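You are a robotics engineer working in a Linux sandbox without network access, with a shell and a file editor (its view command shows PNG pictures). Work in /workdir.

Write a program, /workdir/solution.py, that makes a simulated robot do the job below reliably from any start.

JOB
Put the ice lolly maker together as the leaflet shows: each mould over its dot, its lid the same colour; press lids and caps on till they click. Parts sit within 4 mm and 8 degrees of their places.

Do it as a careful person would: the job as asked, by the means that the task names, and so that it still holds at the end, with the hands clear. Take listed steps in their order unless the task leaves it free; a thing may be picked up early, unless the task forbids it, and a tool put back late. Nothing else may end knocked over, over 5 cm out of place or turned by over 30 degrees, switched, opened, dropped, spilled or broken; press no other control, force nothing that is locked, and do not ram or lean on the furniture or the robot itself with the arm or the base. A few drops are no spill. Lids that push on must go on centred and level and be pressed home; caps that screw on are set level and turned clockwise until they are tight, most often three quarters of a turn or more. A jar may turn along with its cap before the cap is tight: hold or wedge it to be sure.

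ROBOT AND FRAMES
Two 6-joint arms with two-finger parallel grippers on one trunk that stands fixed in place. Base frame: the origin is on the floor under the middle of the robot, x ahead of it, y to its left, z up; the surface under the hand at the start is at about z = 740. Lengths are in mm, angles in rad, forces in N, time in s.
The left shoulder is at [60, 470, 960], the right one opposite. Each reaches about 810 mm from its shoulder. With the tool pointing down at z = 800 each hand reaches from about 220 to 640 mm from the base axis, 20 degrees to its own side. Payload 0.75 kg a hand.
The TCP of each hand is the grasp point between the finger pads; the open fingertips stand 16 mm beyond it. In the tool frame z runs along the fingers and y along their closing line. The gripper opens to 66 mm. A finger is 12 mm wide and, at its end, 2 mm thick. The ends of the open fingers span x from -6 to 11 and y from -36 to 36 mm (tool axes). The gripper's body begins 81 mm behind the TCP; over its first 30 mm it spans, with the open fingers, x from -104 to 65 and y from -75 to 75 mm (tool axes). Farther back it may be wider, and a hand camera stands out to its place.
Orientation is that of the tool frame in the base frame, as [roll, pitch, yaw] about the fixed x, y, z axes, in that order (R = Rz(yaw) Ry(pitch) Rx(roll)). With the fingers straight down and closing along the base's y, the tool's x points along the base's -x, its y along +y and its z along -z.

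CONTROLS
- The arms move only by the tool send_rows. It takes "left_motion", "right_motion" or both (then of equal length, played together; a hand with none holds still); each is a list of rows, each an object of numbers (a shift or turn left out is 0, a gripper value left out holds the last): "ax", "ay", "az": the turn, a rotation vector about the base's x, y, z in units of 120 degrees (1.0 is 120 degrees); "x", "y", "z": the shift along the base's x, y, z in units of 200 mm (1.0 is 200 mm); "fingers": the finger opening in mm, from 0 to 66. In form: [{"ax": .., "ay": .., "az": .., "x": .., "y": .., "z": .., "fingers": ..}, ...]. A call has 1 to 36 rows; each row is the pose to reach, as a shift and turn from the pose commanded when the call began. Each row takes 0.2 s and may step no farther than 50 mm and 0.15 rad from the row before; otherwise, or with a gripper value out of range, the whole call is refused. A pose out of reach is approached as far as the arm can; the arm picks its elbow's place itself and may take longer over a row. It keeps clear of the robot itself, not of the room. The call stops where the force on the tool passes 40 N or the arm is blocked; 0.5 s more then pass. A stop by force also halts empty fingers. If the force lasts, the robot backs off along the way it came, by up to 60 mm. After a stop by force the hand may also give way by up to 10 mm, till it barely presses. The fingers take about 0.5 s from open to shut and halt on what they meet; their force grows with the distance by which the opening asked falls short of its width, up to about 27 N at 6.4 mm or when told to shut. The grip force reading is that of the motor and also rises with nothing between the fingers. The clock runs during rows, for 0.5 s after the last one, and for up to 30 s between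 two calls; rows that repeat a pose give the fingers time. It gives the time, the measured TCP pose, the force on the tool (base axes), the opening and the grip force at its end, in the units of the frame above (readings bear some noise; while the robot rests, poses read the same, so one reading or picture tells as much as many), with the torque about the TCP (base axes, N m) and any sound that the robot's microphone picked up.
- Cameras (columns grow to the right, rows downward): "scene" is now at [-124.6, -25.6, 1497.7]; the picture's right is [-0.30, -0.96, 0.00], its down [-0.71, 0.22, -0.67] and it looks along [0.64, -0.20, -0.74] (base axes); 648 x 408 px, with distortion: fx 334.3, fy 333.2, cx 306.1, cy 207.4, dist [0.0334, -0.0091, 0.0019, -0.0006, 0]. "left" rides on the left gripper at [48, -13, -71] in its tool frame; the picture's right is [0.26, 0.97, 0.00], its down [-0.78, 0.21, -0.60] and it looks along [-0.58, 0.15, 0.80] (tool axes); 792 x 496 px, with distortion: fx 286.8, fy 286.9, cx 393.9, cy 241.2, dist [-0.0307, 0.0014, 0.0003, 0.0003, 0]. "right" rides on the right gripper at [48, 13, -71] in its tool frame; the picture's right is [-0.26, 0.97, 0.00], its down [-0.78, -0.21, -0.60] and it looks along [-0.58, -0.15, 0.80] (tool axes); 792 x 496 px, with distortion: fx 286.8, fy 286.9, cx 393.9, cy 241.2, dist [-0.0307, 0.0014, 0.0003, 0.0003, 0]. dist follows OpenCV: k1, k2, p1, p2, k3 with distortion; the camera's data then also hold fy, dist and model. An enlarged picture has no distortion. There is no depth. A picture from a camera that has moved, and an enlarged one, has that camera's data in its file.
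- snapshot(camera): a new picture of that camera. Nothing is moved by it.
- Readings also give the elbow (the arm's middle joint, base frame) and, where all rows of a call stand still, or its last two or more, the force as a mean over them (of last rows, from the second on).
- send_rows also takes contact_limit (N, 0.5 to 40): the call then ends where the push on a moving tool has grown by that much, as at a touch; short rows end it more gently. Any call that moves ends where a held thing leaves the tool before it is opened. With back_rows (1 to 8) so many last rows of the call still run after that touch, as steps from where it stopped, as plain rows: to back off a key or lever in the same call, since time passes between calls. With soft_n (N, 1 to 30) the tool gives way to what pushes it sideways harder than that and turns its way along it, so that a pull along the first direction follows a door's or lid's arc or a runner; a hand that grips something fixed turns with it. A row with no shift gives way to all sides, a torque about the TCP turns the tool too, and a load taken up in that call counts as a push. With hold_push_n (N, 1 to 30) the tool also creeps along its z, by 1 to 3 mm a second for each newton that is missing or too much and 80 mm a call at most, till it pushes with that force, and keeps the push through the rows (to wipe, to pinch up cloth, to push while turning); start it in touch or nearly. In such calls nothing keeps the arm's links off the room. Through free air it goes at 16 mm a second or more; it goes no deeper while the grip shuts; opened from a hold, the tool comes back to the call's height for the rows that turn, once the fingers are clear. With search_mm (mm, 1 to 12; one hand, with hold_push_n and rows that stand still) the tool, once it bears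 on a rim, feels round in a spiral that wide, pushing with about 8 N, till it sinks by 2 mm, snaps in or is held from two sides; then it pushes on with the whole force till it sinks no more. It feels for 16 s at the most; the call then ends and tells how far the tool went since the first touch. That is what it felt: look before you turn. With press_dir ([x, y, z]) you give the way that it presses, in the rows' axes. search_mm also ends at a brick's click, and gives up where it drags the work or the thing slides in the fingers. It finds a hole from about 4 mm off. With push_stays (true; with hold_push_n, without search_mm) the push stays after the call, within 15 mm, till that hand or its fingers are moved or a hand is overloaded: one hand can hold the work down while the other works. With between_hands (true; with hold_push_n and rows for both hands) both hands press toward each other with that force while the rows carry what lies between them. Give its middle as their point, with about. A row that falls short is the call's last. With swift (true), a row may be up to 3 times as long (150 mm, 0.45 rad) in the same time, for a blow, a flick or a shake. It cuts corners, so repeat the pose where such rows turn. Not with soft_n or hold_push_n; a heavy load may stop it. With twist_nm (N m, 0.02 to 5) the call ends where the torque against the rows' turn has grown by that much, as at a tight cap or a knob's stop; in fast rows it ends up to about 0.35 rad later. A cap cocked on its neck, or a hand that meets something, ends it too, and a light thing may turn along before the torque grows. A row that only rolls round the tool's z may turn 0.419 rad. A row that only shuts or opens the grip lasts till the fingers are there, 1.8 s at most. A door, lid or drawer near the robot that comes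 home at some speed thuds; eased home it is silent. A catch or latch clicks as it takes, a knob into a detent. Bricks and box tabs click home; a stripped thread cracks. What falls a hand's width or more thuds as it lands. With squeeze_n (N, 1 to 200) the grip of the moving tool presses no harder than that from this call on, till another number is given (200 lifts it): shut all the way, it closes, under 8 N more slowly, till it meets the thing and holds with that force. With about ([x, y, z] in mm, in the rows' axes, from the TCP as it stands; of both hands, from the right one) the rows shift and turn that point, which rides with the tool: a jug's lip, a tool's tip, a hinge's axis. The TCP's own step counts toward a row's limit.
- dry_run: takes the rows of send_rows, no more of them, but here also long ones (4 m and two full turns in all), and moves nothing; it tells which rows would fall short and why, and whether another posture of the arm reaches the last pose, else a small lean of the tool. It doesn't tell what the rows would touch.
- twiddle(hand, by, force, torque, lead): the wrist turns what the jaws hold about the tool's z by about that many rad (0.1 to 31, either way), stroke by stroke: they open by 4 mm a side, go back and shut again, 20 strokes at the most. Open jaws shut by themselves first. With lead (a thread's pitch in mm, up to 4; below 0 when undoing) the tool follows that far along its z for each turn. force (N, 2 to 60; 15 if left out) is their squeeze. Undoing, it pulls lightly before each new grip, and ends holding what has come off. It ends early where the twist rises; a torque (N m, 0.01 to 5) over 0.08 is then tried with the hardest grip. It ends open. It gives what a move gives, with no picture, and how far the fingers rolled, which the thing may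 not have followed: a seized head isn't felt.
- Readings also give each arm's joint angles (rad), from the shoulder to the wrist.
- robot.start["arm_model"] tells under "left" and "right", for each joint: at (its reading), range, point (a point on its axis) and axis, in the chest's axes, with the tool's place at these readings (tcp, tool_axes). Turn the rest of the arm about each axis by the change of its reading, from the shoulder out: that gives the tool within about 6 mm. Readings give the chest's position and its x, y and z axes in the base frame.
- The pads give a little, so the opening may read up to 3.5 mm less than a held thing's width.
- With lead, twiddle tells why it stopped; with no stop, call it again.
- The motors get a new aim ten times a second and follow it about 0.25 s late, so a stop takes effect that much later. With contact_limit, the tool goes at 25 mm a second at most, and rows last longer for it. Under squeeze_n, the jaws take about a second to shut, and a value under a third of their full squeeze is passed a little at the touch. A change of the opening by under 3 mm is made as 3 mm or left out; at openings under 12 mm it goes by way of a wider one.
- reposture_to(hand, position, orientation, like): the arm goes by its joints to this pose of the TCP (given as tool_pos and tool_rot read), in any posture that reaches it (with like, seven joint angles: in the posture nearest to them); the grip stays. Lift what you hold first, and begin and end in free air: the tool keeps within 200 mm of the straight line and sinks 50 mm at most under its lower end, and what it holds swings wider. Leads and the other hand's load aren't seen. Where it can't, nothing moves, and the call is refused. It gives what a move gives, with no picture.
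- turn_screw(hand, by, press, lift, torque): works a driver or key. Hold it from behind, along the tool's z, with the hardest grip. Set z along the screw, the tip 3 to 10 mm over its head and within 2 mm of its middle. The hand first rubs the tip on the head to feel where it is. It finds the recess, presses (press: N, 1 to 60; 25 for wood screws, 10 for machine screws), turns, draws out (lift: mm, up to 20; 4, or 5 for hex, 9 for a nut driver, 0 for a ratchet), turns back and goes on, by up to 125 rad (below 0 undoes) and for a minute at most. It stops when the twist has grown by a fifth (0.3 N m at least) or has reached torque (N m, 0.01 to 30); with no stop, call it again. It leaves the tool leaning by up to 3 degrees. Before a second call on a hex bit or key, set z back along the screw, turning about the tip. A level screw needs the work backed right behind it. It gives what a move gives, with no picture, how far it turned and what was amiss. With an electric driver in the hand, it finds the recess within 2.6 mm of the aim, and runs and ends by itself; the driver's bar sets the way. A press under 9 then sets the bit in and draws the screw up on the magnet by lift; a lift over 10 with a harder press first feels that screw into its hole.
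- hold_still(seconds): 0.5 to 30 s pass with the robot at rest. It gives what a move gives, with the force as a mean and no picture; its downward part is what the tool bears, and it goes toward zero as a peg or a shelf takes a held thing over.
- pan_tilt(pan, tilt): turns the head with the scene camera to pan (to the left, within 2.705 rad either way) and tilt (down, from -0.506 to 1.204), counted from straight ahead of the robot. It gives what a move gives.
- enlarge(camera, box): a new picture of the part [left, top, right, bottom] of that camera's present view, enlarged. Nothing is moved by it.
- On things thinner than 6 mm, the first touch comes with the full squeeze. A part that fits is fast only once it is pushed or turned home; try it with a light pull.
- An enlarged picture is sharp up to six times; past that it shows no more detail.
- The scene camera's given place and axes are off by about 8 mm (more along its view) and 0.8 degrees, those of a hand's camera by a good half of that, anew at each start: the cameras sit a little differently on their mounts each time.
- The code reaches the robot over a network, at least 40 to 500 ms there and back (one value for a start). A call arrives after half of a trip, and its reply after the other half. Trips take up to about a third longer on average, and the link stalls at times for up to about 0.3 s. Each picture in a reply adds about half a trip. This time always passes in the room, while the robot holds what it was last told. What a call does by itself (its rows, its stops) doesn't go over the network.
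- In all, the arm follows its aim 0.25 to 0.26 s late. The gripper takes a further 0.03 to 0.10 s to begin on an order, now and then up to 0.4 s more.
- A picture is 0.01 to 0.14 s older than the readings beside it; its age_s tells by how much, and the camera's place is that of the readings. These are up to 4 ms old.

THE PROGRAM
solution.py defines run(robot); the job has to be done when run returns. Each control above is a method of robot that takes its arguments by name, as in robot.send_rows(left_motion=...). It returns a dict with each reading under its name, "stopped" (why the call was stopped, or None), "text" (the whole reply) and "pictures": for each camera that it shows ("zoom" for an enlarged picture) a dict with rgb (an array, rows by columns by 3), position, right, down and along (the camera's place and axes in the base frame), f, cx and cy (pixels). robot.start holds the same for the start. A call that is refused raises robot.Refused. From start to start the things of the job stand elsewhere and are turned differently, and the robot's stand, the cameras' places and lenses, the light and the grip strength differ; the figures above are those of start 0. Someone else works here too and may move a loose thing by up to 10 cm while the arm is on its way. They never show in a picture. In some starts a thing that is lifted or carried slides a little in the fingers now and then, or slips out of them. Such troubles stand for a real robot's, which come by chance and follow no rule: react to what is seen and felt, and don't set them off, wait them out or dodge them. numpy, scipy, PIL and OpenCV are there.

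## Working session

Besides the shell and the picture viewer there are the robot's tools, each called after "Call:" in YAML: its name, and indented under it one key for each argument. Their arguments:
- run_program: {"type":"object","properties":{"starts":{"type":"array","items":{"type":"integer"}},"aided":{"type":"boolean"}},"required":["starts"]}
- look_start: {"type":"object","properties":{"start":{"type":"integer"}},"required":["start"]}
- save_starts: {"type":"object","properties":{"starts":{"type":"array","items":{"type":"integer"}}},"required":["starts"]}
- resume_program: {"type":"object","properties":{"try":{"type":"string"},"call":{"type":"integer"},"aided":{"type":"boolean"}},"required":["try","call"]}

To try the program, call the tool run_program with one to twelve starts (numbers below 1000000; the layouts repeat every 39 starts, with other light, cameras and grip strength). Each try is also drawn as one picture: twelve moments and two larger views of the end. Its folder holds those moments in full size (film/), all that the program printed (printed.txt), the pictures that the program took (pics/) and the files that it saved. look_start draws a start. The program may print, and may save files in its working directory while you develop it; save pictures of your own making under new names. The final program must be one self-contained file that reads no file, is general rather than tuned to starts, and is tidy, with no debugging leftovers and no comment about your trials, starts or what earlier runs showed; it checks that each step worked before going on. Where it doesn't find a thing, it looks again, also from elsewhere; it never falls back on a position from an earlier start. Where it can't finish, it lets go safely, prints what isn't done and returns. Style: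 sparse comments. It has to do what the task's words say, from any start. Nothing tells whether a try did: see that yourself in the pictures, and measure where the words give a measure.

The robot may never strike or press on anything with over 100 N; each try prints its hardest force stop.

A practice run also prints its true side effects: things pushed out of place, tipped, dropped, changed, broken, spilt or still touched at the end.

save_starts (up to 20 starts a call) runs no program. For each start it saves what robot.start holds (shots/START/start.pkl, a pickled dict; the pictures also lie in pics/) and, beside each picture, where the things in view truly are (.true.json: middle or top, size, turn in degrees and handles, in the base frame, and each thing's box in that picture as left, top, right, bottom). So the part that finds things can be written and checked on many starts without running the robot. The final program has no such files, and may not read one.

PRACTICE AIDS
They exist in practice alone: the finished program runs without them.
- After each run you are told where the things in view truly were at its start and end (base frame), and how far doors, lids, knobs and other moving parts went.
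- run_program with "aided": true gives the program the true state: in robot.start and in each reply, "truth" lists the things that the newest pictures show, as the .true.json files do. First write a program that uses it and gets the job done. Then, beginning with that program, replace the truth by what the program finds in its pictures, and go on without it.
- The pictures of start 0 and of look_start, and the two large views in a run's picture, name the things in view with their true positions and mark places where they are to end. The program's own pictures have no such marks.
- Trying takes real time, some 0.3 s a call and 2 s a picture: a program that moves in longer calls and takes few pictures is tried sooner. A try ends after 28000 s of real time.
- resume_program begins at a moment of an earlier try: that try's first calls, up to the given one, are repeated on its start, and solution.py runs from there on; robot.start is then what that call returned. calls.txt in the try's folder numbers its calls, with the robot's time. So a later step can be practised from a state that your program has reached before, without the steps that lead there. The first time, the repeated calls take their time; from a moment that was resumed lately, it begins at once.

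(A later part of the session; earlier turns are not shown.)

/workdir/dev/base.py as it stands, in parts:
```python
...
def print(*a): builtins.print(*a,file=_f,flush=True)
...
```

View /workdir/v/a.png

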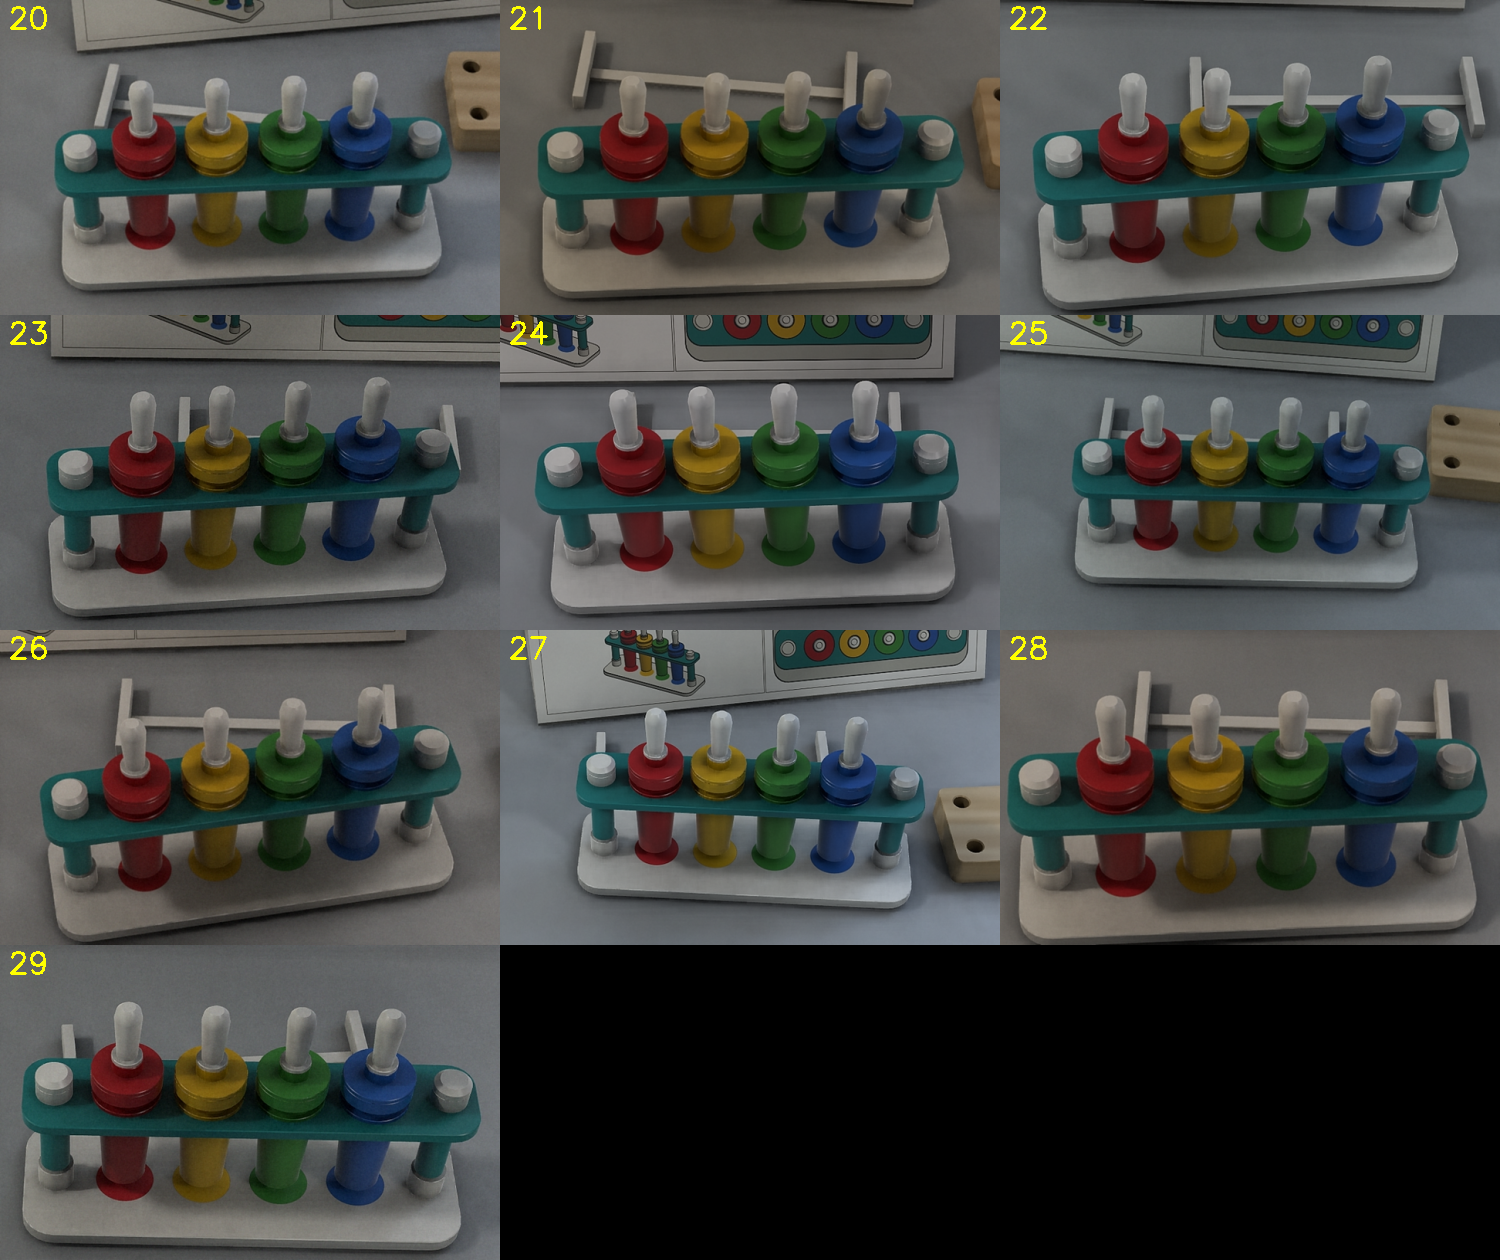

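```bash
cd /workdir; ls; cmp solution.py runs/026_start20/solution.py && echo same; wc -l solution.py; ls runs | tail -15; cat runs/026_start25/printed.txt; ls runs/026_start25 runs/026_start25/film
```

```text
dev
pics
runs
shots
solution.py
src
start0
v
same
1772 solution.py
025_start89
025_start90
025_start94
025_start95
025_start96
026_start20
026_start21
026_start22
026_start23
026_start24
026_start25
026_start26
026_start27
026_start28
026_start29
Trouble: the plate slipped out of the fingers.
The lolly maker is put together.
runs/026_start25:
calls.txt
film
film.png
pics
printed.txt
solution.py

runs/026_start25/film:
00_0s.png
01_46s.png
02_87s.png
03_114s.png
04_153s.png
05_230s.png
06_289s.png
07_408s.png
08_512s.png
09_633s.png
10_875s.png
11_962s.png
```

View /workdir/v/a.png

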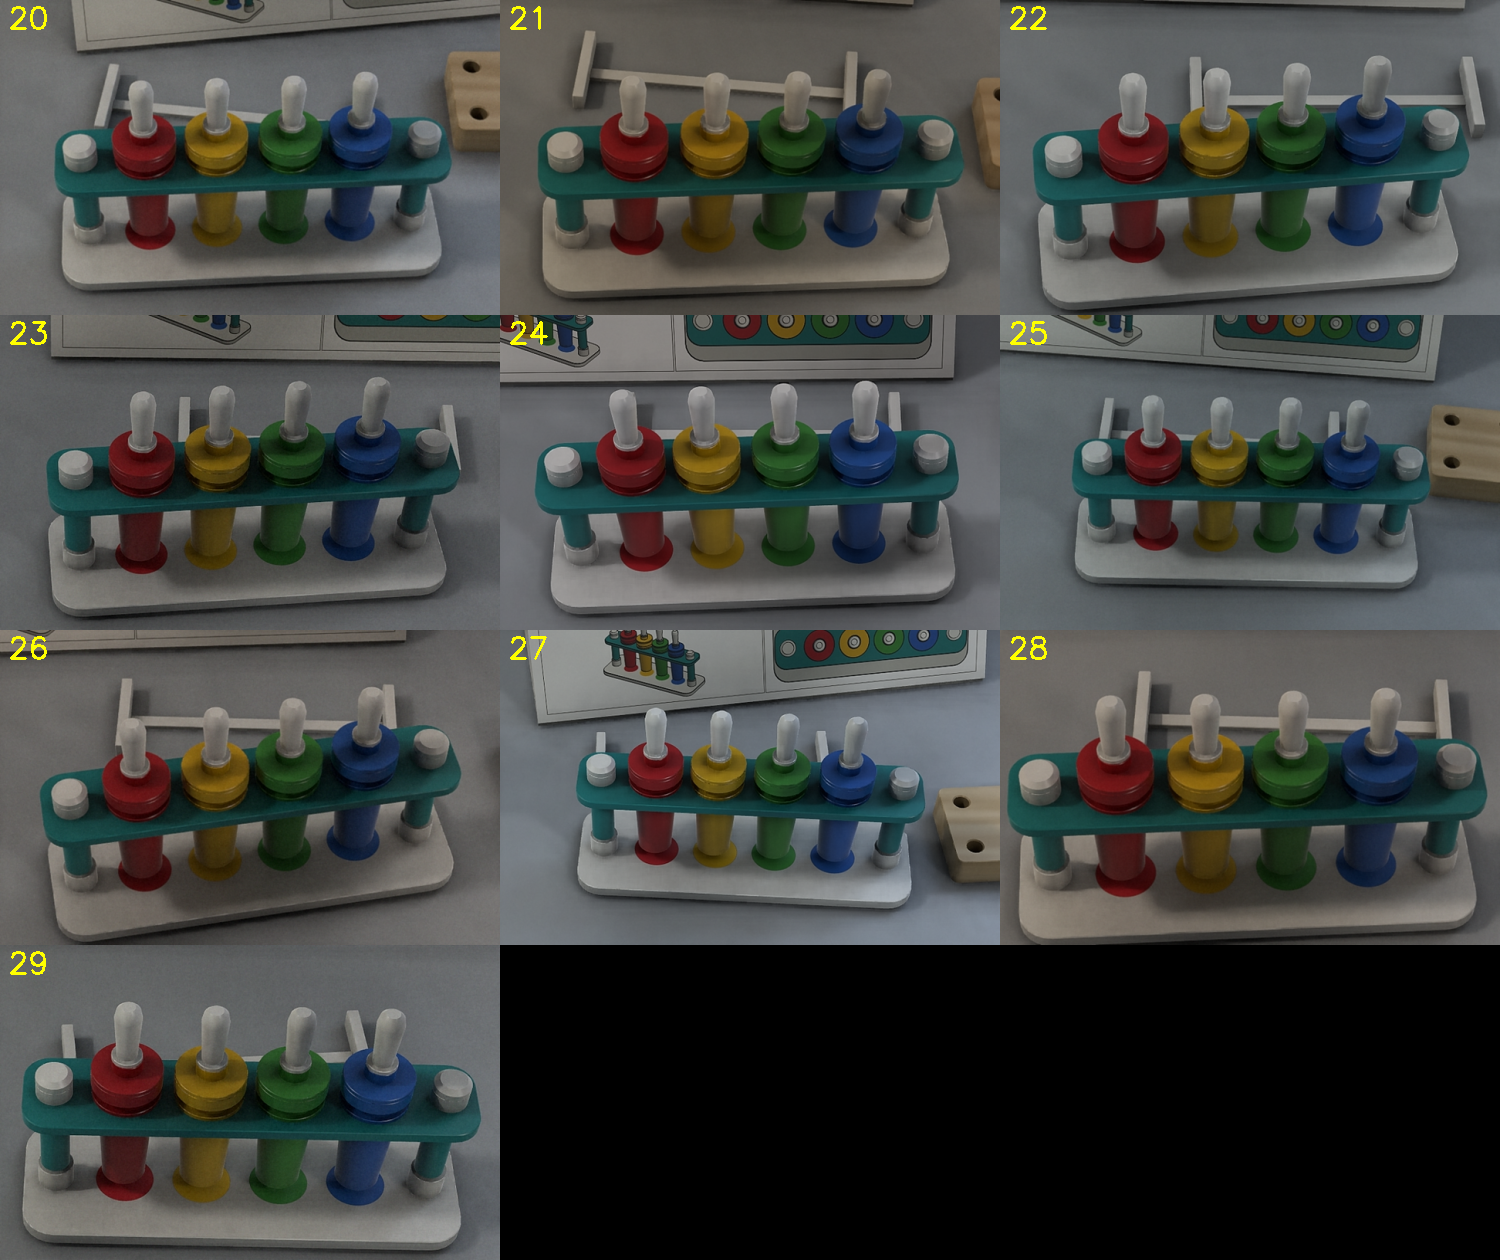

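```bash
cd /workdir; grep -n -i -E "left the|slip|stopp|dropp" runs/026_start25/calls.txt | head; sed -n 1,110p runs/026_start25/calls.txt | cut -c1-150
```

```text
1 4.6 s send_rows
2 10.2 s send_rows
3 11.4 s pan_tilt
4 11.5 s snapshot
5 12.7 s enlarge
6 12.9 s enlarge
7 13.0 s enlarge
8 13.2 s enlarge
9 13.3 s enlarge
10 13.4 s enlarge
11 36.3 s send_rows
12 36.4 s snapshot
13 40.4 s send_rows
14 40.5 s snapshot
15 46.0 s send_rows
16 50.8 s send_rows
17 50.9 s snapshot
18 55.0 s send_rows
19 55.1 s snapshot
20 60.0 s send_rows
21 60.1 s enlarge
22 66.4 s send_rows
23 66.5 s snapshot
24 69.5 s send_rows
25 69.5 s snapshot
26 71.3 s send_rows
27 72.3 s send_rows
28 73.3 s send_rows
29 73.4 s snapshot
30 75.4 s send_rows
31 77.0 s send_rows
32 82.2 s send_rows
33 82.3 s snapshot
34 84.6 s send_rows
35 84.7 s snapshot
36 85.0 s enlarge
37 86.4 s send_rows
38 87.3 s send_rows
39 88.3 s send_rows
40 89.3 s send_rows
41 90.3 s send_rows
42 91.3 s send_rows
43 92.3 s send_rows
44 92.4 s snapshot
45 92.8 s enlarge
46 94.5 s send_rows
47 96.3 s send_rows
48 96.4 s snapshot
49 100.8 s send_rows
50 100.9 s snapshot
51 103.0 s send_rows
52 103.1 s snapshot
53 104.3 s send_rows
54 105.9 s send_rows
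55 106.0 s snapshot
56 107.6 s send_rows
57 109.2 s send_rows
58 114.4 s send_rows
59 114.5 s snapshot
60 115.0 s enlarge
61 117.5 s send_rows
62 117.6 s snapshot
63 117.9 s enlarge
64 119.3 s send_rows
65 120.3 s send_rows
66 121.3 s send_rows
67 122.3 s send_rows
68 123.3 s send_rows
69 124.3 s send_rows
70 125.3 s send_rows
71 125.4 s snapshot
72 125.7 s enlarge
73 127.5 s send_rows
74 129.3 s send_rows
75 129.4 s snapshot
76 135.3 s send_rows
77 135.4 s snapshot
78 139.5 s send_rows
79 139.5 s snapshot
80 140.7 s send_rows
81 140.8 s snapshot
82 142.3 s send_rows
83 143.9 s send_rows
84 145.2 s send_rows
85 153.0 s send_rows
86 154.0 s send_rows
87 154.1 s enlarge
88 154.2 s enlarge
89 154.4 s enlarge
90 154.5 s enlarge
91 154.7 s enlarge
92 154.8 s enlarge
93 167.6 s send_rows
94 167.7 s snapshot
95 174.2 s send_rows
96 174.3 s snapshot
97 178.3 s send_rows
98 178.4 s snapshot
99 179.5 s send_rows
100 180.5 s send_rows
101 181.5 s send_rows
102 182.5 s send_rows
103 182.6 s snapshot
104 184.2 s send_rows
105 185.8 s send_rows
106 190.8 s send_rows
107 190.9 s snapshot
108 193.1 s send_rows
109 193.1 s snapshot
110 193.4 s enlarge
```

Call:
run_program:
  starts: [30,31,32,33,34,35,36,37,38]

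```text
start 30: the program ran to its end; ended at 898 s after 666 calls; force stops 0; side effects: none; picture: runs/027_start30/film.png
truly, at the start (base frame, mm): lolly stand base middle [429.0, -63.0, 754.0], turned -94.0 degrees; mould plate middle [558.0, -22.0, 757.0], turned -97.0 degrees; stand post middle [489.0, -240.0, 793.0], turned -100.0 degrees; stand post middle [538.0, -248.0, 793.0], turned -100.0 degrees; red lolly mould middle [531.0, 180.0, 784.0], turned -134.0 degrees; lolly stick middle [481.0, -284.0, 795.0], turned -100.0 degrees; yellow lolly mould middle [661.0, 209.0, 784.0], turned 4.0 degrees; lolly stick middle [473.0, -329.0, 795.0], turned -100.0 degrees; green lolly mould middle [386.0, 154.0, 784.0], turned 122.0 degrees; lolly stick middle [530.0, -293.0, 795.0], turned -100.0 degrees; blue lolly mould middle [330.0, 228.0, 784.0], turned -154.0 degrees; lolly stick middle [523.0, -337.0, 795.0], turned -100.0 degrees; post cap middle [238.0, 106.0, 748.0], turned 176.0 degrees; post cap middle [277.0, 52.0, 748.0], turned 15.0 degrees; red mould lid middle [280.0, -309.0, 750.0], turned 31.0 degrees; yellow mould lid middle [624.0, -430.0, 750.0], turned 22.0 degrees
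truly, at the end (base frame, mm): lolly stand base middle [428.0, -64.0, 754.0], turned -95.0 degrees; mould plate middle [429.0, -63.0, 827.0], turned -95.0 degrees; stand post middle [437.0, 51.0, 796.0], turned -9.0 degrees; stand post middle [419.0, -178.0, 796.0], turned -130.0 degrees; red lolly mould middle [434.0, 8.0, 805.0], turned -155.0 degrees; lolly stick middle [427.0, -87.0, 849.0], turned -71.0 degrees; yellow lolly mould middle [431.0, -39.0, 805.0], turned -26.0 degrees; lolly stick middle [422.0, -134.0, 849.0], turned -60.0 degrees; green lolly mould middle [427.0, -87.0, 805.0], turned 180.0 degrees; lolly stick middle [434.0, 8.0, 849.0], turned -60.0 degrees; blue lolly mould middle [422.0, -135.0, 805.0], turned 158.0 degrees; lolly stick middle [431.0, -39.0, 849.0], turned -60.0 degrees; post cap middle [437.0, 51.0, 840.0], turned -73.0 degrees; post cap middle [419.0, -178.0, 840.0], turned -58.0 degrees; red mould lid middle [434.0, 8.0, 850.0], turned -51.0 degrees; yellow mould lid middle [431.0, -39.0, 850.0], turned 74.0 degrees
The lolly maker is put together.

start 31: the program ran to its end; ended at 804 s after 610 calls; force stops 0; side effects: none; picture: runs/027_start31/film.png
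truly, at the start (base frame, mm): lolly stand base middle [496.0, 13.0, 754.0], turned -90.0 degrees; mould plate middle [590.0, -5.0, 757.0], turned -90.0 degrees; stand post middle [474.0, -176.0, 793.0], turned -103.0 degrees; stand post middle [523.0, -188.0, 793.0], turned -103.0 degrees; red lolly mould middle [531.0, 252.0, 784.0], turned 133.0 degrees; lolly stick middle [464.0, -220.0, 795.0], turned -103.0 degrees; yellow lolly mould middle [325.0, 23.0, 784.0], turned -134.0 degrees; lolly stick middle [454.0, -264.0, 795.0], turned -103.0 degrees; green lolly mould middle [329.0, 104.0, 784.0], turned 56.0 degrees; lolly stick middle [513.0, -231.0, 795.0], turned -103.0 degrees; blue lolly mould middle [405.0, 325.0, 784.0], turned -73.0 degrees; lolly stick middle [503.0, -275.0, 795.0], turned -103.0 degrees; post cap middle [348.0, 221.0, 748.0], turned -161.0 degrees; post cap middle [602.0, 200.0, 748.0], turned 33.0 degrees; red mould lid middle [330.0, -53.0, 750.0], turned -160.0 degrees; yellow mould lid middle [323.0, -135.0, 750.0], turned 23.0 degrees
truly, at the end (base frame, mm): lolly stand base middle [495.0, 11.0, 754.0], turned -90.0 degrees; mould plate middle [495.0, 11.0, 827.0], turned -90.0 degrees; stand post middle [495.0, 126.0, 796.0], turned -1.0 degrees; stand post middle [495.0, -104.0, 796.0], turned -130.0 degrees; red lolly mould middle [495.0, 84.0, 805.0], turned 104.0 degrees; lolly stick middle [495.0, 84.0, 849.0], turned 11.0 degrees; yellow lolly mould middle [494.0, 35.0, 805.0], turned -115.0 degrees; lolly stick middle [494.0, -62.0, 849.0], turned -60.0 degrees; green lolly mould middle [494.0, -14.0, 805.0], turned 57.0 degrees; lolly stick middle [494.0, 34.0, 849.0], turned -29.0 degrees; blue lolly mould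 middle [494.0, -62.0, 805.0], turned 174.0 degrees; lolly stick middle [494.0, -14.0, 849.0], turned -40.0 degrees; post cap middle [495.0, -104.0, 840.0], turned 149.0 degrees; post cap middle [495.0, 126.0, 840.0], turned -17.0 degrees; red mould lid middle [494.0, 84.0, 850.0], turned -139.0 degrees; yellow mould lid middle [494.0, 35.0, 850.0], turned 24.0 degrees
The lolly maker is put together.

start 32: the program ran to its end; ended at 912 s after 646 calls; force stops 0; side effects: none; picture: runs/027_start32/film.png
truly, at the start (base frame, mm): lolly stand base middle [455.0, -11.0, 754.0], turned -96.0 degrees; mould plate middle [590.0, 43.0, 757.0], turned -93.0 degrees; stand post middle [427.0, -220.0, 793.0], turned -119.0 degrees; stand post middle [471.0, -245.0, 793.0], turned -119.0 degrees; red lolly mould middle [308.0, 81.0, 784.0], turned 6.0 degrees; lolly stick middle [405.0, -260.0, 795.0], turned -119.0 degrees; yellow lolly mould middle [531.0, 292.0, 784.0], turned -2.0 degrees; lolly stick middle [383.0, -299.0, 795.0], turned -119.0 degrees; green lolly mould middle [340.0, 211.0, 784.0], turned 143.0 degrees; lolly stick middle [449.0, -284.0, 795.0], turned -119.0 degrees; blue lolly mould middle [427.0, 211.0, 784.0], turned -124.0 degrees; lolly stick middle [427.0, -323.0, 795.0], turned -119.0 degrees; post cap middle [508.0, 227.0, 748.0], turned -120.0 degrees; post cap middle [342.0, 18.0, 748.0], turned 164.0 degrees; red mould lid middle [320.0, -215.0, 750.0], turned 79.0 degrees; yellow mould lid middle [666.0, -342.0, 750.0], turned 110.0 degrees
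truly, at the end (base frame, mm): lolly stand base middle [455.0, -11.0, 754.0], turned -97.0 degrees; mould plate middle [456.0, -10.0, 827.0], turned -97.0 degrees; stand post middle [469.0, 104.0, 796.0], turned -8.0 degrees; stand post middle [442.0, -125.0, 796.0], turned -130.0 degrees; red lolly mould middle [464.0, 61.0, 805.0], turned 7.0 degrees; lolly stick middle [459.0, 14.0, 849.0], turned -150.0 degrees; yellow lolly mould middle [459.0, 14.0, 805.0], turned -142.0 degrees; lolly stick middle [447.0, -82.0, 849.0], turned -61.0 degrees; green lolly mould middle [453.0, -34.0, 805.0], turned 83.0 degrees; lolly stick middle [465.0, 60.0, 849.0], turned -30.0 degrees; blue lolly mould middle [447.0, -82.0, 805.0], turned 146.0 degrees; lolly stick middle [453.0, -34.0, 849.0], turned -51.0 degrees; post cap middle [469.0, 104.0, 840.0], turned 151.0 degrees; post cap middle [442.0, -125.0, 840.0], turned 73.0 degrees; red mould lid middle [464.0, 61.0, 850.0], turned -160.0 degrees; yellow mould lid middle [459.0, 14.0, 850.0], turned 151.0 degrees
Trouble: the yellow lid isn't seen where it should be.
The lolly maker is put together.

start 33: the program ran to its end; ended at 880 s after 660 calls; force stops 0; side effects: none; picture: runs/027_start33/film.png
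truly, at the start (base frame, mm): lolly stand base middle [485.0, -69.0, 754.0], turned -88.0 degrees; mould plate middle [599.0, -19.0, 757.0], turned -94.0 degrees; stand post middle [541.0, -265.0, 793.0], turned -78.0 degrees; stand post middle [590.0, -255.0, 793.0], turned -78.0 degrees; red lolly mould middle [417.0, 135.0, 784.0], turned 174.0 degrees; lolly stick middle [551.0, -309.0, 795.0], turned -78.0 degrees; yellow lolly mould middle [516.0, 149.0, 784.0], turned 24.0 degrees; lolly stick middle [561.0, -353.0, 795.0], turned -78.0 degrees; green lolly mould middle [464.0, 268.0, 784.0], turned 59.0 degrees; lolly stick middle [600.0, -299.0, 795.0], turned -78.0 degrees; blue lolly mould middle [556.0, 219.0, 784.0], turned 10.0 degrees; lolly stick middle [609.0, -343.0, 795.0], turned -78.0 degrees; post cap middle [406.0, -233.0, 748.0], turned 53.0 degrees; post cap middle [468.0, -271.0, 748.0], turned 72.0 degrees; red mould lid middle [582.0, -434.0, 750.0], turned -107.0 degrees; yellow mould lid middle [385.0, -368.0, 750.0], turned 167.0 degrees
truly, at the end (base frame, mm): lolly stand base middle [484.0, -70.0, 754.0], turned -89.0 degrees; mould plate middle [484.0, -69.0, 827.0], turned -89.0 degrees; stand post middle [483.0, 45.0, 796.0], turned -11.0 degrees; stand post middle [486.0, -185.0, 796.0], turned -8.0 degrees; red lolly mould middle [483.0, 2.0, 805.0], turned 133.0 degrees; lolly stick middle [485.0, -142.0, 849.0], turned -52.0 degrees; yellow lolly mould middle [484.0, -45.0, 805.0], turned -27.0 degrees; lolly stick middle [484.0, -94.0, 849.0], turned -51.0 degrees; green lolly mould middle [484.0, -94.0, 805.0], turned -62.0 degrees; lolly stick middle [483.0, 2.0, 849.0], turned -21.0 degrees; blue lolly mould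 middle [485.0, -142.0, 805.0], turned -40.0 degrees; lolly stick middle [484.0, -45.0, 849.0], turned -41.0 degrees; post cap middle [483.0, 45.0, 840.0], turned 133.0 degrees; post cap middle [486.0, -185.0, 840.0], turned 3.0 degrees; red mould lid middle [483.0, 2.0, 850.0], turned -106.0 degrees; yellow mould lid middle [484.0, -45.0, 850.0], turned 106.0 degrees
The lolly maker is put together.

start 34: the program ran to its end; ended at 974 s after 649 calls; force stops 0; side effects: none; picture: runs/027_start34/film.png
truly, at the start (base frame, mm): lolly stand base middle [477.0, 24.0, 754.0], turned -89.0 degrees; mould plate middle [586.0, -35.0, 757.0], turned -91.0 degrees; stand post middle [516.0, -249.0, 793.0], turned -107.0 degrees; stand post middle [564.0, -264.0, 793.0], turned -107.0 degrees; red lolly mould middle [484.0, 226.0, 784.0], turned -105.0 degrees; lolly stick middle [503.0, -292.0, 795.0], turned -107.0 degrees; yellow lolly mould middle [340.0, 105.0, 784.0], turned -43.0 degrees; lolly stick middle [490.0, -335.0, 795.0], turned -107.0 degrees; green lolly mould middle [477.0, 313.0, 784.0], turned 121.0 degrees; lolly stick middle [551.0, -307.0, 795.0], turned -107.0 degrees; blue lolly mould middle [405.0, 246.0, 784.0], turned 56.0 degrees; lolly stick middle [538.0, -350.0, 795.0], turned -107.0 degrees; post cap middle [581.0, 215.0, 748.0], turned -152.0 degrees; post cap middle [388.0, -56.0, 748.0], turned 70.0 degrees; red mould lid middle [349.0, -233.0, 750.0], turned -126.0 degrees; yellow mould lid middle [627.0, -270.0, 750.0], turned -76.0 degrees
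truly, at the end (base frame, mm): lolly stand base middle [475.0, 26.0, 754.0], turned -89.0 degrees; mould plate middle [476.0, 26.0, 827.0], turned -89.0 degrees; stand post middle [477.0, -89.0, 796.0], turned -130.0 degrees; stand post middle [474.0, 141.0, 796.0], turned -41.0 degrees; red lolly mould middle [474.0, 98.0, 805.0], turned -116.0 degrees; lolly stick middle [476.0, 1.0, 849.0], turned -111.0 degrees; yellow lolly mould middle [475.0, 50.0, 805.0], turned -33.0 degrees; lolly stick middle [477.0, -46.0, 850.0], turned -50.0 degrees; green lolly mould middle [476.0, 1.0, 805.0], turned 52.0 degrees; lolly stick middle [475.0, 50.0, 849.0], turned -110.0 degrees; blue lolly mould middle [477.0, -45.0, 805.0], turned -14.0 degrees; lolly stick middle [474.0, 98.0, 849.0], turned -160.0 degrees; post cap middle [474.0, 141.0, 840.0], turned -143.0 degrees; post cap middle [477.0, -89.0, 840.0], turned 79.0 degrees; red mould lid middle [474.0, 98.0, 850.0], turned 134.0 degrees; yellow mould lid middle [475.0, 50.0, 850.0], turned -7.0 degrees
The lolly maker is put together.

start 35: the program ran to its end; ended at 1059 s after 678 calls; force stops 0; side effects: none; picture: runs/027_start35/film.png
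truly, at the start (base frame, mm): lolly stand base middle [486.0, 40.0, 754.0], turned -88.0 degrees; mould plate middle [590.0, 16.0, 757.0], turned -88.0 degrees; stand post middle [541.0, -179.0, 793.0], turned -89.0 degrees; stand post middle [591.0, -179.0, 793.0], turned -89.0 degrees; red lolly mould middle [515.0, 243.0, 784.0], turned 59.0 degrees; lolly stick middle [541.0, -224.0, 795.0], turned -89.0 degrees; yellow lolly mould middle [349.0, 156.0, 784.0], turned -121.0 degrees; lolly stick middle [542.0, -269.0, 795.0], turned -89.0 degrees; green lolly mould middle [456.0, 386.0, 784.0], turned 71.0 degrees; lolly stick middle [591.0, -224.0, 795.0], turned -89.0 degrees; blue lolly mould middle [543.0, 387.0, 784.0], turned 164.0 degrees; lolly stick middle [592.0, -269.0, 795.0], turned -89.0 degrees; post cap middle [343.0, 326.0, 748.0], turned 98.0 degrees; post cap middle [427.0, 286.0, 748.0], turned 2.0 degrees; red mould lid middle [350.0, -87.0, 750.0], turned -18.0 degrees; yellow mould lid middle [459.0, -197.0, 750.0], turned 48.0 degrees
truly, at the end (base frame, mm): lolly stand base middle [485.0, 41.0, 754.0], turned -88.0 degrees; mould plate middle [485.0, 42.0, 827.0], turned -89.0 degrees; stand post middle [482.0, 156.0, 796.0], turned -50.0 degrees; stand post middle [488.0, -74.0, 796.0], turned -19.0 degrees; red lolly mould middle [484.0, 115.0, 805.0], turned 47.0 degrees; lolly stick middle [485.0, 67.0, 849.0], turned -21.0 degrees; yellow lolly mould middle [485.0, 66.0, 805.0], turned -110.0 degrees; lolly stick middle [487.0, -29.0, 849.0], turned -40.0 degrees; green lolly mould middle [486.0, 18.0, 805.0], turned 83.0 degrees; lolly stick middle [484.0, 115.0, 849.0], turned -31.0 degrees; blue lolly mould middle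 [487.0, -30.0, 805.0], turned 84.0 degrees; lolly stick middle [487.0, 18.0, 849.0], turned -30.0 degrees; post cap middle [488.0, -74.0, 840.0], turned -12.0 degrees; post cap middle [482.0, 156.0, 840.0], turned -78.0 degrees; red mould lid middle [484.0, 115.0, 850.0], turned -3.0 degrees; yellow mould lid middle [485.0, 66.0, 850.0], turned 129.0 degrees
The lolly maker is put together.

start 36: the program ran to its end; ended at 1088 s after 702 calls; force stops 0; side effects: none; picture: runs/027_start36/film.png
truly, at the start (base frame, mm): lolly stand base middle [410.0, 89.0, 754.0], turned -90.0 degrees; mould plate middle [529.0, 90.0, 757.0], turned -89.0 degrees; stand post middle [479.0, -127.0, 793.0], turned -89.0 degrees; stand post middle [529.0, -126.0, 793.0], turned -89.0 degrees; red lolly mould middle [318.0, 257.0, 784.0], turned 152.0 degrees; lolly stick middle [480.0, -172.0, 795.0], turned -89.0 degrees; yellow lolly mould middle [537.0, 382.0, 784.0], turned 88.0 degrees; lolly stick middle [481.0, -217.0, 795.0], turned -89.0 degrees; green lolly mould middle [504.0, 286.0, 784.0], turned -138.0 degrees; lolly stick middle [530.0, -171.0, 795.0], turned -89.0 degrees; blue lolly mould middle [378.0, 340.0, 784.0], turned 122.0 degrees; lolly stick middle [531.0, -216.0, 795.0], turned -89.0 degrees; post cap middle [378.0, -139.0, 748.0], turned 156.0 degrees; post cap middle [281.0, -11.0, 748.0], turned -77.0 degrees; red mould lid middle [319.0, -248.0, 750.0], turned 19.0 degrees; yellow mould lid middle [598.0, -345.0, 750.0], turned -12.0 degrees
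truly, at the end (base frame, mm): lolly stand base middle [409.0, 92.0, 754.0], turned -90.0 degrees; mould plate middle [409.0, 92.0, 827.0], turned -90.0 degrees; stand post middle [408.0, 207.0, 796.0], turned -140.0 degrees; stand post middle [409.0, -23.0, 796.0], turned -121.0 degrees; red lolly mould middle [408.0, 165.0, 805.0], turned 142.0 degrees; lolly stick middle [409.0, 67.0, 849.0], turned -30.0 degrees; yellow lolly mould middle [409.0, 116.0, 805.0], turned 58.0 degrees; lolly stick middle [409.0, 19.0, 849.0], turned -50.0 degrees; green lolly mould middle [409.0, 67.0, 805.0], turned -99.0 degrees; lolly stick middle [409.0, 116.0, 849.0], turned -130.0 degrees; blue lolly mould middle [409.0, 19.0, 805.0], turned 74.0 degrees; lolly stick middle [408.0, 165.0, 849.0], turned -60.0 degrees; post cap middle [409.0, -23.0, 840.0], turned 165.0 degrees; post cap middle [408.0, 207.0, 840.0], turned -78.0 degrees; red mould lid middle [408.0, 164.0, 850.0], turned 38.0 degrees; yellow mould lid middle [409.0, 116.0, 850.0], turned 88.0 degrees
The lolly maker is put together.

start 37: the program ran to its end; ended at 1006 s after 707 calls; force stops 0; side effects: none; picture: runs/027_start37/film.png
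truly, at the start (base frame, mm): lolly stand base middle [471.0, -28.0, 754.0], turned -85.0 degrees; mould plate middle [622.0, -63.0, 757.0], turned -94.0 degrees; stand post middle [552.0, -236.0, 793.0], turned -87.0 degrees; stand post middle [602.0, -233.0, 793.0], turned -87.0 degrees; red lolly mould middle [537.0, 331.0, 784.0], turned 117.0 degrees; lolly stick middle [554.0, -281.0, 795.0], turned -87.0 degrees; yellow lolly mould middle [329.0, -9.0, 784.0], turned 96.0 degrees; lolly stick middle [557.0, -326.0, 795.0], turned -87.0 degrees; green lolly mould middle [353.0, 179.0, 784.0], turned -130.0 degrees; lolly stick middle [604.0, -278.0, 795.0], turned -87.0 degrees; blue lolly mould middle [324.0, 91.0, 784.0], turned -65.0 degrees; lolly stick middle [607.0, -323.0, 795.0], turned -87.0 degrees; post cap middle [356.0, -246.0, 748.0], turned 12.0 degrees; post cap middle [418.0, 278.0, 748.0], turned 27.0 degrees; red mould lid middle [614.0, -390.0, 750.0], turned 163.0 degrees; yellow mould lid middle [297.0, -288.0, 750.0], turned -105.0 degrees
truly, at the end (base frame, mm): lolly stand base middle [467.0, -25.0, 754.0], turned -85.0 degrees; mould plate middle [467.0, -25.0, 827.0], turned -85.0 degrees; stand post middle [457.0, 90.0, 796.0], turned -23.0 degrees; stand post middle [477.0, -140.0, 796.0], turned -9.0 degrees; red lolly mould middle [460.0, 48.0, 805.0], turned 78.0 degrees; lolly stick middle [468.0, -49.0, 849.0], turned -60.0 degrees; yellow lolly mould middle [464.0, -1.0, 805.0], turned 103.0 degrees; lolly stick middle [472.0, -96.0, 849.0], turned -60.0 degrees; green lolly mould middle [469.0, -49.0, 805.0], turned 160.0 degrees; lolly stick middle [464.0, -1.0, 849.0], turned -55.0 degrees; blue lolly mould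 middle [473.0, -96.0, 805.0], turned -74.0 degrees; lolly stick middle [460.0, 47.0, 849.0], turned -23.0 degrees; post cap middle [477.0, -140.0, 840.0], turned 12.0 degrees; post cap middle [457.0, 90.0, 840.0], turned -104.0 degrees; red mould lid middle [460.0, 48.0, 850.0], turned 174.0 degrees; yellow mould lid middle [464.0, -1.0, 850.0], turned 172.0 degrees
The lolly maker is put together.

start 38: the program ran to its end; ended at 855 s after 609 calls; force stops 0; side effects: none; picture: runs/027_start38/film.png
truly, at the start (base frame, mm): lolly stand base middle [402.0, -4.0, 754.0], turned -87.0 degrees; mould plate middle [524.0, -29.0, 757.0], turned -84.0 degrees; stand post middle [483.0, -197.0, 793.0], turned -95.0 degrees; stand post middle [533.0, -202.0, 793.0], turned -95.0 degrees; red lolly mould middle [451.0, 175.0, 784.0], turned 116.0 degrees; lolly stick middle [479.0, -242.0, 795.0], turned -95.0 degrees; yellow lolly mould middle [558.0, 176.0, 784.0], turned 8.0 degrees; lolly stick middle [475.0, -287.0, 795.0], turned -95.0 degrees; green lolly mould middle [628.0, 193.0, 784.0], turned 148.0 degrees; lolly stick middle [529.0, -247.0, 795.0], turned -95.0 degrees; blue lolly mould middle [400.0, 256.0, 784.0], turned 22.0 degrees; lolly stick middle [524.0, -292.0, 795.0], turned -95.0 degrees; post cap middle [388.0, 179.0, 748.0], turned 1.0 degrees; post cap middle [355.0, -176.0, 748.0], turned 160.0 degrees; red mould lid middle [293.0, -93.0, 750.0], turned 171.0 degrees; yellow mould lid middle [541.0, -373.0, 750.0], turned -25.0 degrees
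truly, at the end (base frame, mm): lolly stand base middle [402.0, -5.0, 754.0], turned -87.0 degrees; mould plate middle [402.0, -4.0, 827.0], turned -87.0 degrees; stand post middle [396.0, 110.0, 796.0], turned 1.0 degrees; stand post middle [407.0, -119.0, 796.0], turned -130.0 degrees; red lolly mould middle [399.0, 69.0, 805.0], turned 105.0 degrees; lolly stick middle [403.0, -28.0, 849.0], turned -60.0 degrees; yellow lolly mould middle [401.0, 19.0, 805.0], turned -13.0 degrees; lolly stick middle [405.0, -75.0, 849.0], turned -51.0 degrees; green lolly mould middle [403.0, -28.0, 805.0], turned 118.0 degrees; lolly stick middle [399.0, 69.0, 849.0], turned -20.0 degrees; blue lolly mould middle [405.0, -75.0, 805.0], turned 51.0 degrees; lolly stick middle [401.0, 19.0, 849.0], turned -50.0 degrees; post cap middle [396.0, 110.0, 840.0], turned -39.0 degrees; post cap middle [407.0, -119.0, 840.0], turned 156.0 degrees; red mould lid middle [399.0, 69.0, 850.0], turned -158.0 degrees; yellow mould lid middle [401.0, 19.0, 850.0], turned -24.0 degrees
Trouble: the yellow lid isn't seen where it should be.
The lolly maker is put together.
```

```bash
cd /workdir; cmp solution.py runs/027_start30/solution.py && echo same; for s in 30 38; do ls runs/027_start$s/pics | grep png | tail -8; echo; done; ls runs/026_start20/pics | grep png | tail -6; for s in 30 31 32 33 34 35 36 37 38; do echo $s; cat runs/027_start$s/printed.txt; done; sed -n 110,215p runs/026_start25/calls.txt | tr '\n' ';'
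```

```text
same
692_right.png
693_zoom.png
695_right.png
696_zoom.png
710_right.png
711_zoom.png
715_right.png
717_zoom.png

633_right.png
637_right.png
639_right.png
640_zoom.png
654_right.png
655_zoom.png
658_right.png
660_zoom.png

665_right.png
666_zoom.png
681_right.png
682_zoom.png
685_right.png
687_zoom.png
30
The lolly maker is put together.
31
The lolly maker is put together.
32
Trouble: the yellow lid isn't seen where it should be.
The lolly maker is put together.
33
The lolly maker is put together.
34
The lolly maker is put together.
35
The lolly maker is put together.
36
The lolly maker is put together.
37
The lolly maker is put together.
38
Trouble: the yellow lid isn't seen where it should be.
The lolly maker is put together.
110 193.4 s enlarge;111 195.1 s send_rows;112 196.0 s send_rows;113 197.0 s send_rows;114 198.0 s send_rows;115 199.0 s send_rows;116 200.0 s send_rows;117 201.0 s send_rows;118 202.0 s send_rows;119 203.0 s send_rows;120 204.0 s send_rows;121 205.0 s send_rows;122 206.0 s send_rows;123 206.1 s snapshot;124 208.0 s send_rows;125 209.6 s send_rows;126 209.7 s snapshot;127 218.3 s send_rows;128 224.0 s send_rows;129 224.1 s snapshot;130 227.8 s send_rows;131 227.8 s snapshot;132 229.0 s send_rows;133 230.0 s send_rows;134 231.0 s send_rows;135 232.2 s send_rows;136 232.3 s snapshot;137 233.8 s send_rows;138 235.4 s send_rows;139 240.2 s send_rows;140 240.3 s snapshot;141 242.9 s send_rows;142 242.9 s snapshot;143 244.3 s send_rows;144 245.3 s send_rows;145 246.2 s send_rows;146 247.2 s send_rows;147 248.2 s send_rows;148 249.2 s send_rows;149 250.6 s send_rows;150 252.2 s send_rows;151 252.3 s snapshot;152 259.8 s send_rows;153 266.0 s send_rows;154 266.1 s snapshot;155 269.7 s send_rows;156 269.8 s snapshot;157 271.0 s send_rows;158 271.9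 s send_rows;159 272.9 s send_rows;160 273.9 s send_rows;161 274.0 s snapshot;162 275.6 s send_rows;163 277.2 s send_rows;164 281.2 s send_rows;165 281.3 s snapshot;166 283.3 s send_rows;167 283.4 s snapshot;168 284.8 s send_rows;169 285.8 s send_rows;170 286.9 s send_rows;171 287.9 s send_rows;172 288.9 s send_rows;173 289.9 s send_rows;174 290.8 s send_rows;175 291.8 s send_rows;176 292.8 s send_rows;177 292.9 s snapshot;178 294.7 s send_rows;179 296.3 s send_rows;180 296.4 s snapshot;181 299.8 s send_rows;182 299.9 s snapshot;183 301.6 s send_rows;184 302.6 s send_rows;185 303.5 s send_rows;186 304.5 s send_rows;187 305.5 s send_rows;188 306.5 s send_rows;189 307.5 s send_rows;190 308.5 s send_rows;191 309.5 s send_rows;192 310.5 s send_rows;193 312.0 s send_rows;194 312.1 s snapshot;195 319.7 s send_rows;196 327.0 s send_rows;197 327.0 s snapshot;198 330.6 s send_rows;199 330.7 s snapshot;200 331.9 s send_rows;201 333.0 s send_rows;202 334.2 s send_rows;203 335.2 s send_rows;204 336.2 s send_rows;205 337.2 s send_rows;206 337.3 s snapshot;207 338.9 s send_rows;208 340.4 s send_rows;209 345.7 s send_rows;210 345.8 s snapshot;211 347.6 s send_rows;212 347.7 s snapshot;213 349.0 s send_rows;214 350.0 s send_rows;215 351.0 s send_rows;
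```

View /workdir/runs/026_start25/film.png

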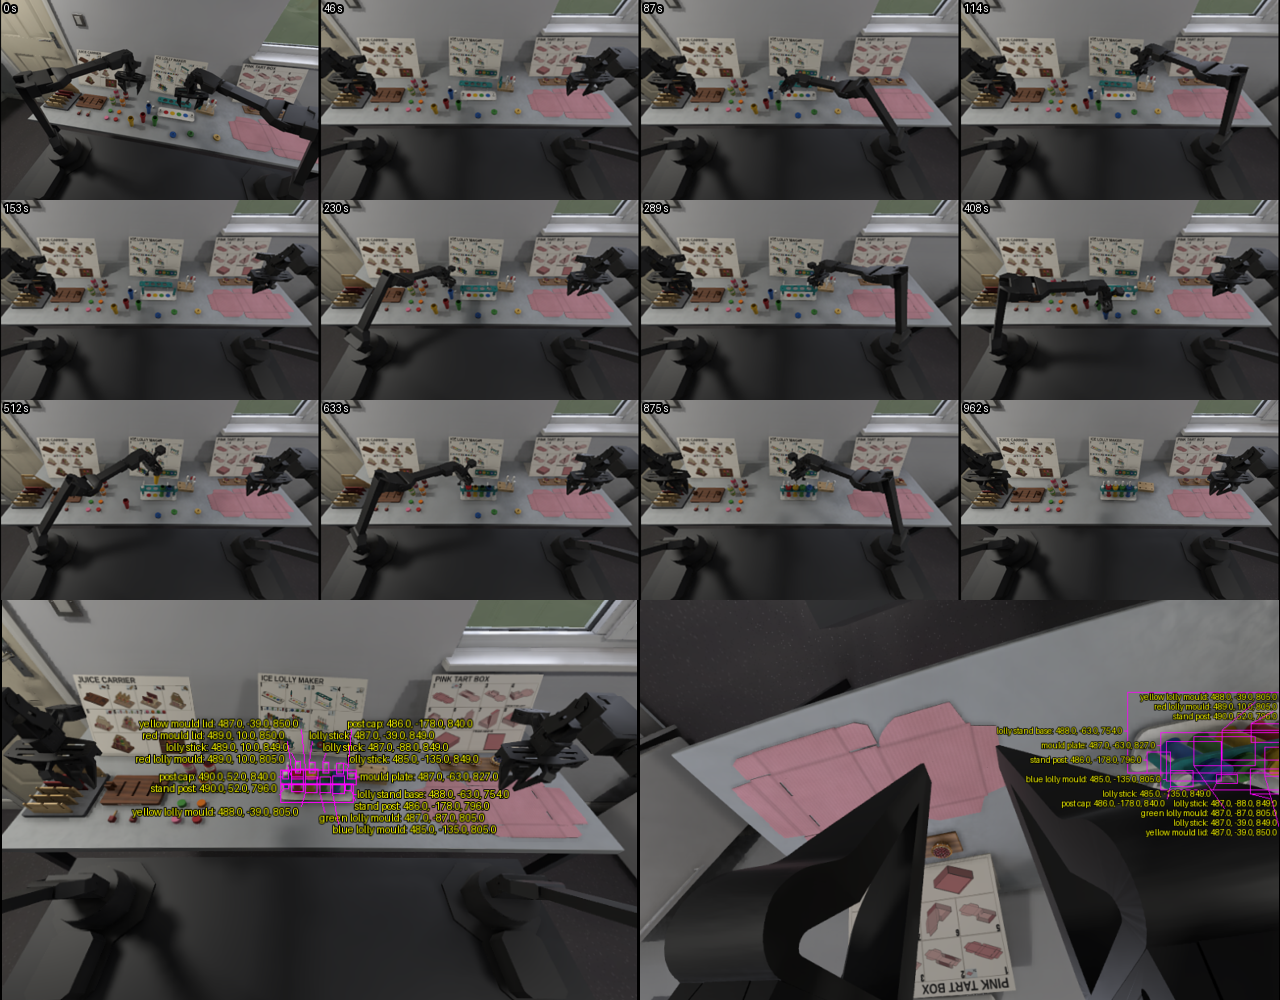

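```bash
cd /workdir; python3 - <<'E'
import glob,cv2,numpy as np
t=[]
for s in range(30,39):
    f=sorted(glob.glob(f'runs/027_start{s}/pics/*_zoom.png'))[-1]
    im=cv2.imread(f); h,w=im.shape[:2]
    im=cv2.resize(im,(500,315),interpolation=cv2.INTER_AREA)
    cv2.putText(im,str(s),(5,28),0,1,(0,255,255),2); t.append(im); print(f,w,h)
cv2.imwrite('v/b.png',np.vstack([np.hstack(t[i:i+3]) for i in (0,3,6)]))
E
grep -n -i -E "open\(|np\.load|pickle|imread|truth|start [0-9]|debug|TODO" solution.py | head; grep -c "#" solution.py; python3 -m py_compile solution.py && echo ok; rm -rf __pycache__
```

```text
runs/027_start30/pics/717_zoom.png 648 411
runs/027_start31/pics/657_zoom.png 648 411
runs/027_start32/pics/698_zoom.png 648 411
runs/027_start33/pics/712_zoom.png 648 411
runs/027_start34/pics/702_zoom.png 648 411
runs/027_start35/pics/730_zoom.png 648 411
runs/027_start36/pics/756_zoom.png 648 411
runs/027_start37/pics/761_zoom.png 648 411
runs/027_start38/pics/660_zoom.png 648 411
22
ok
```

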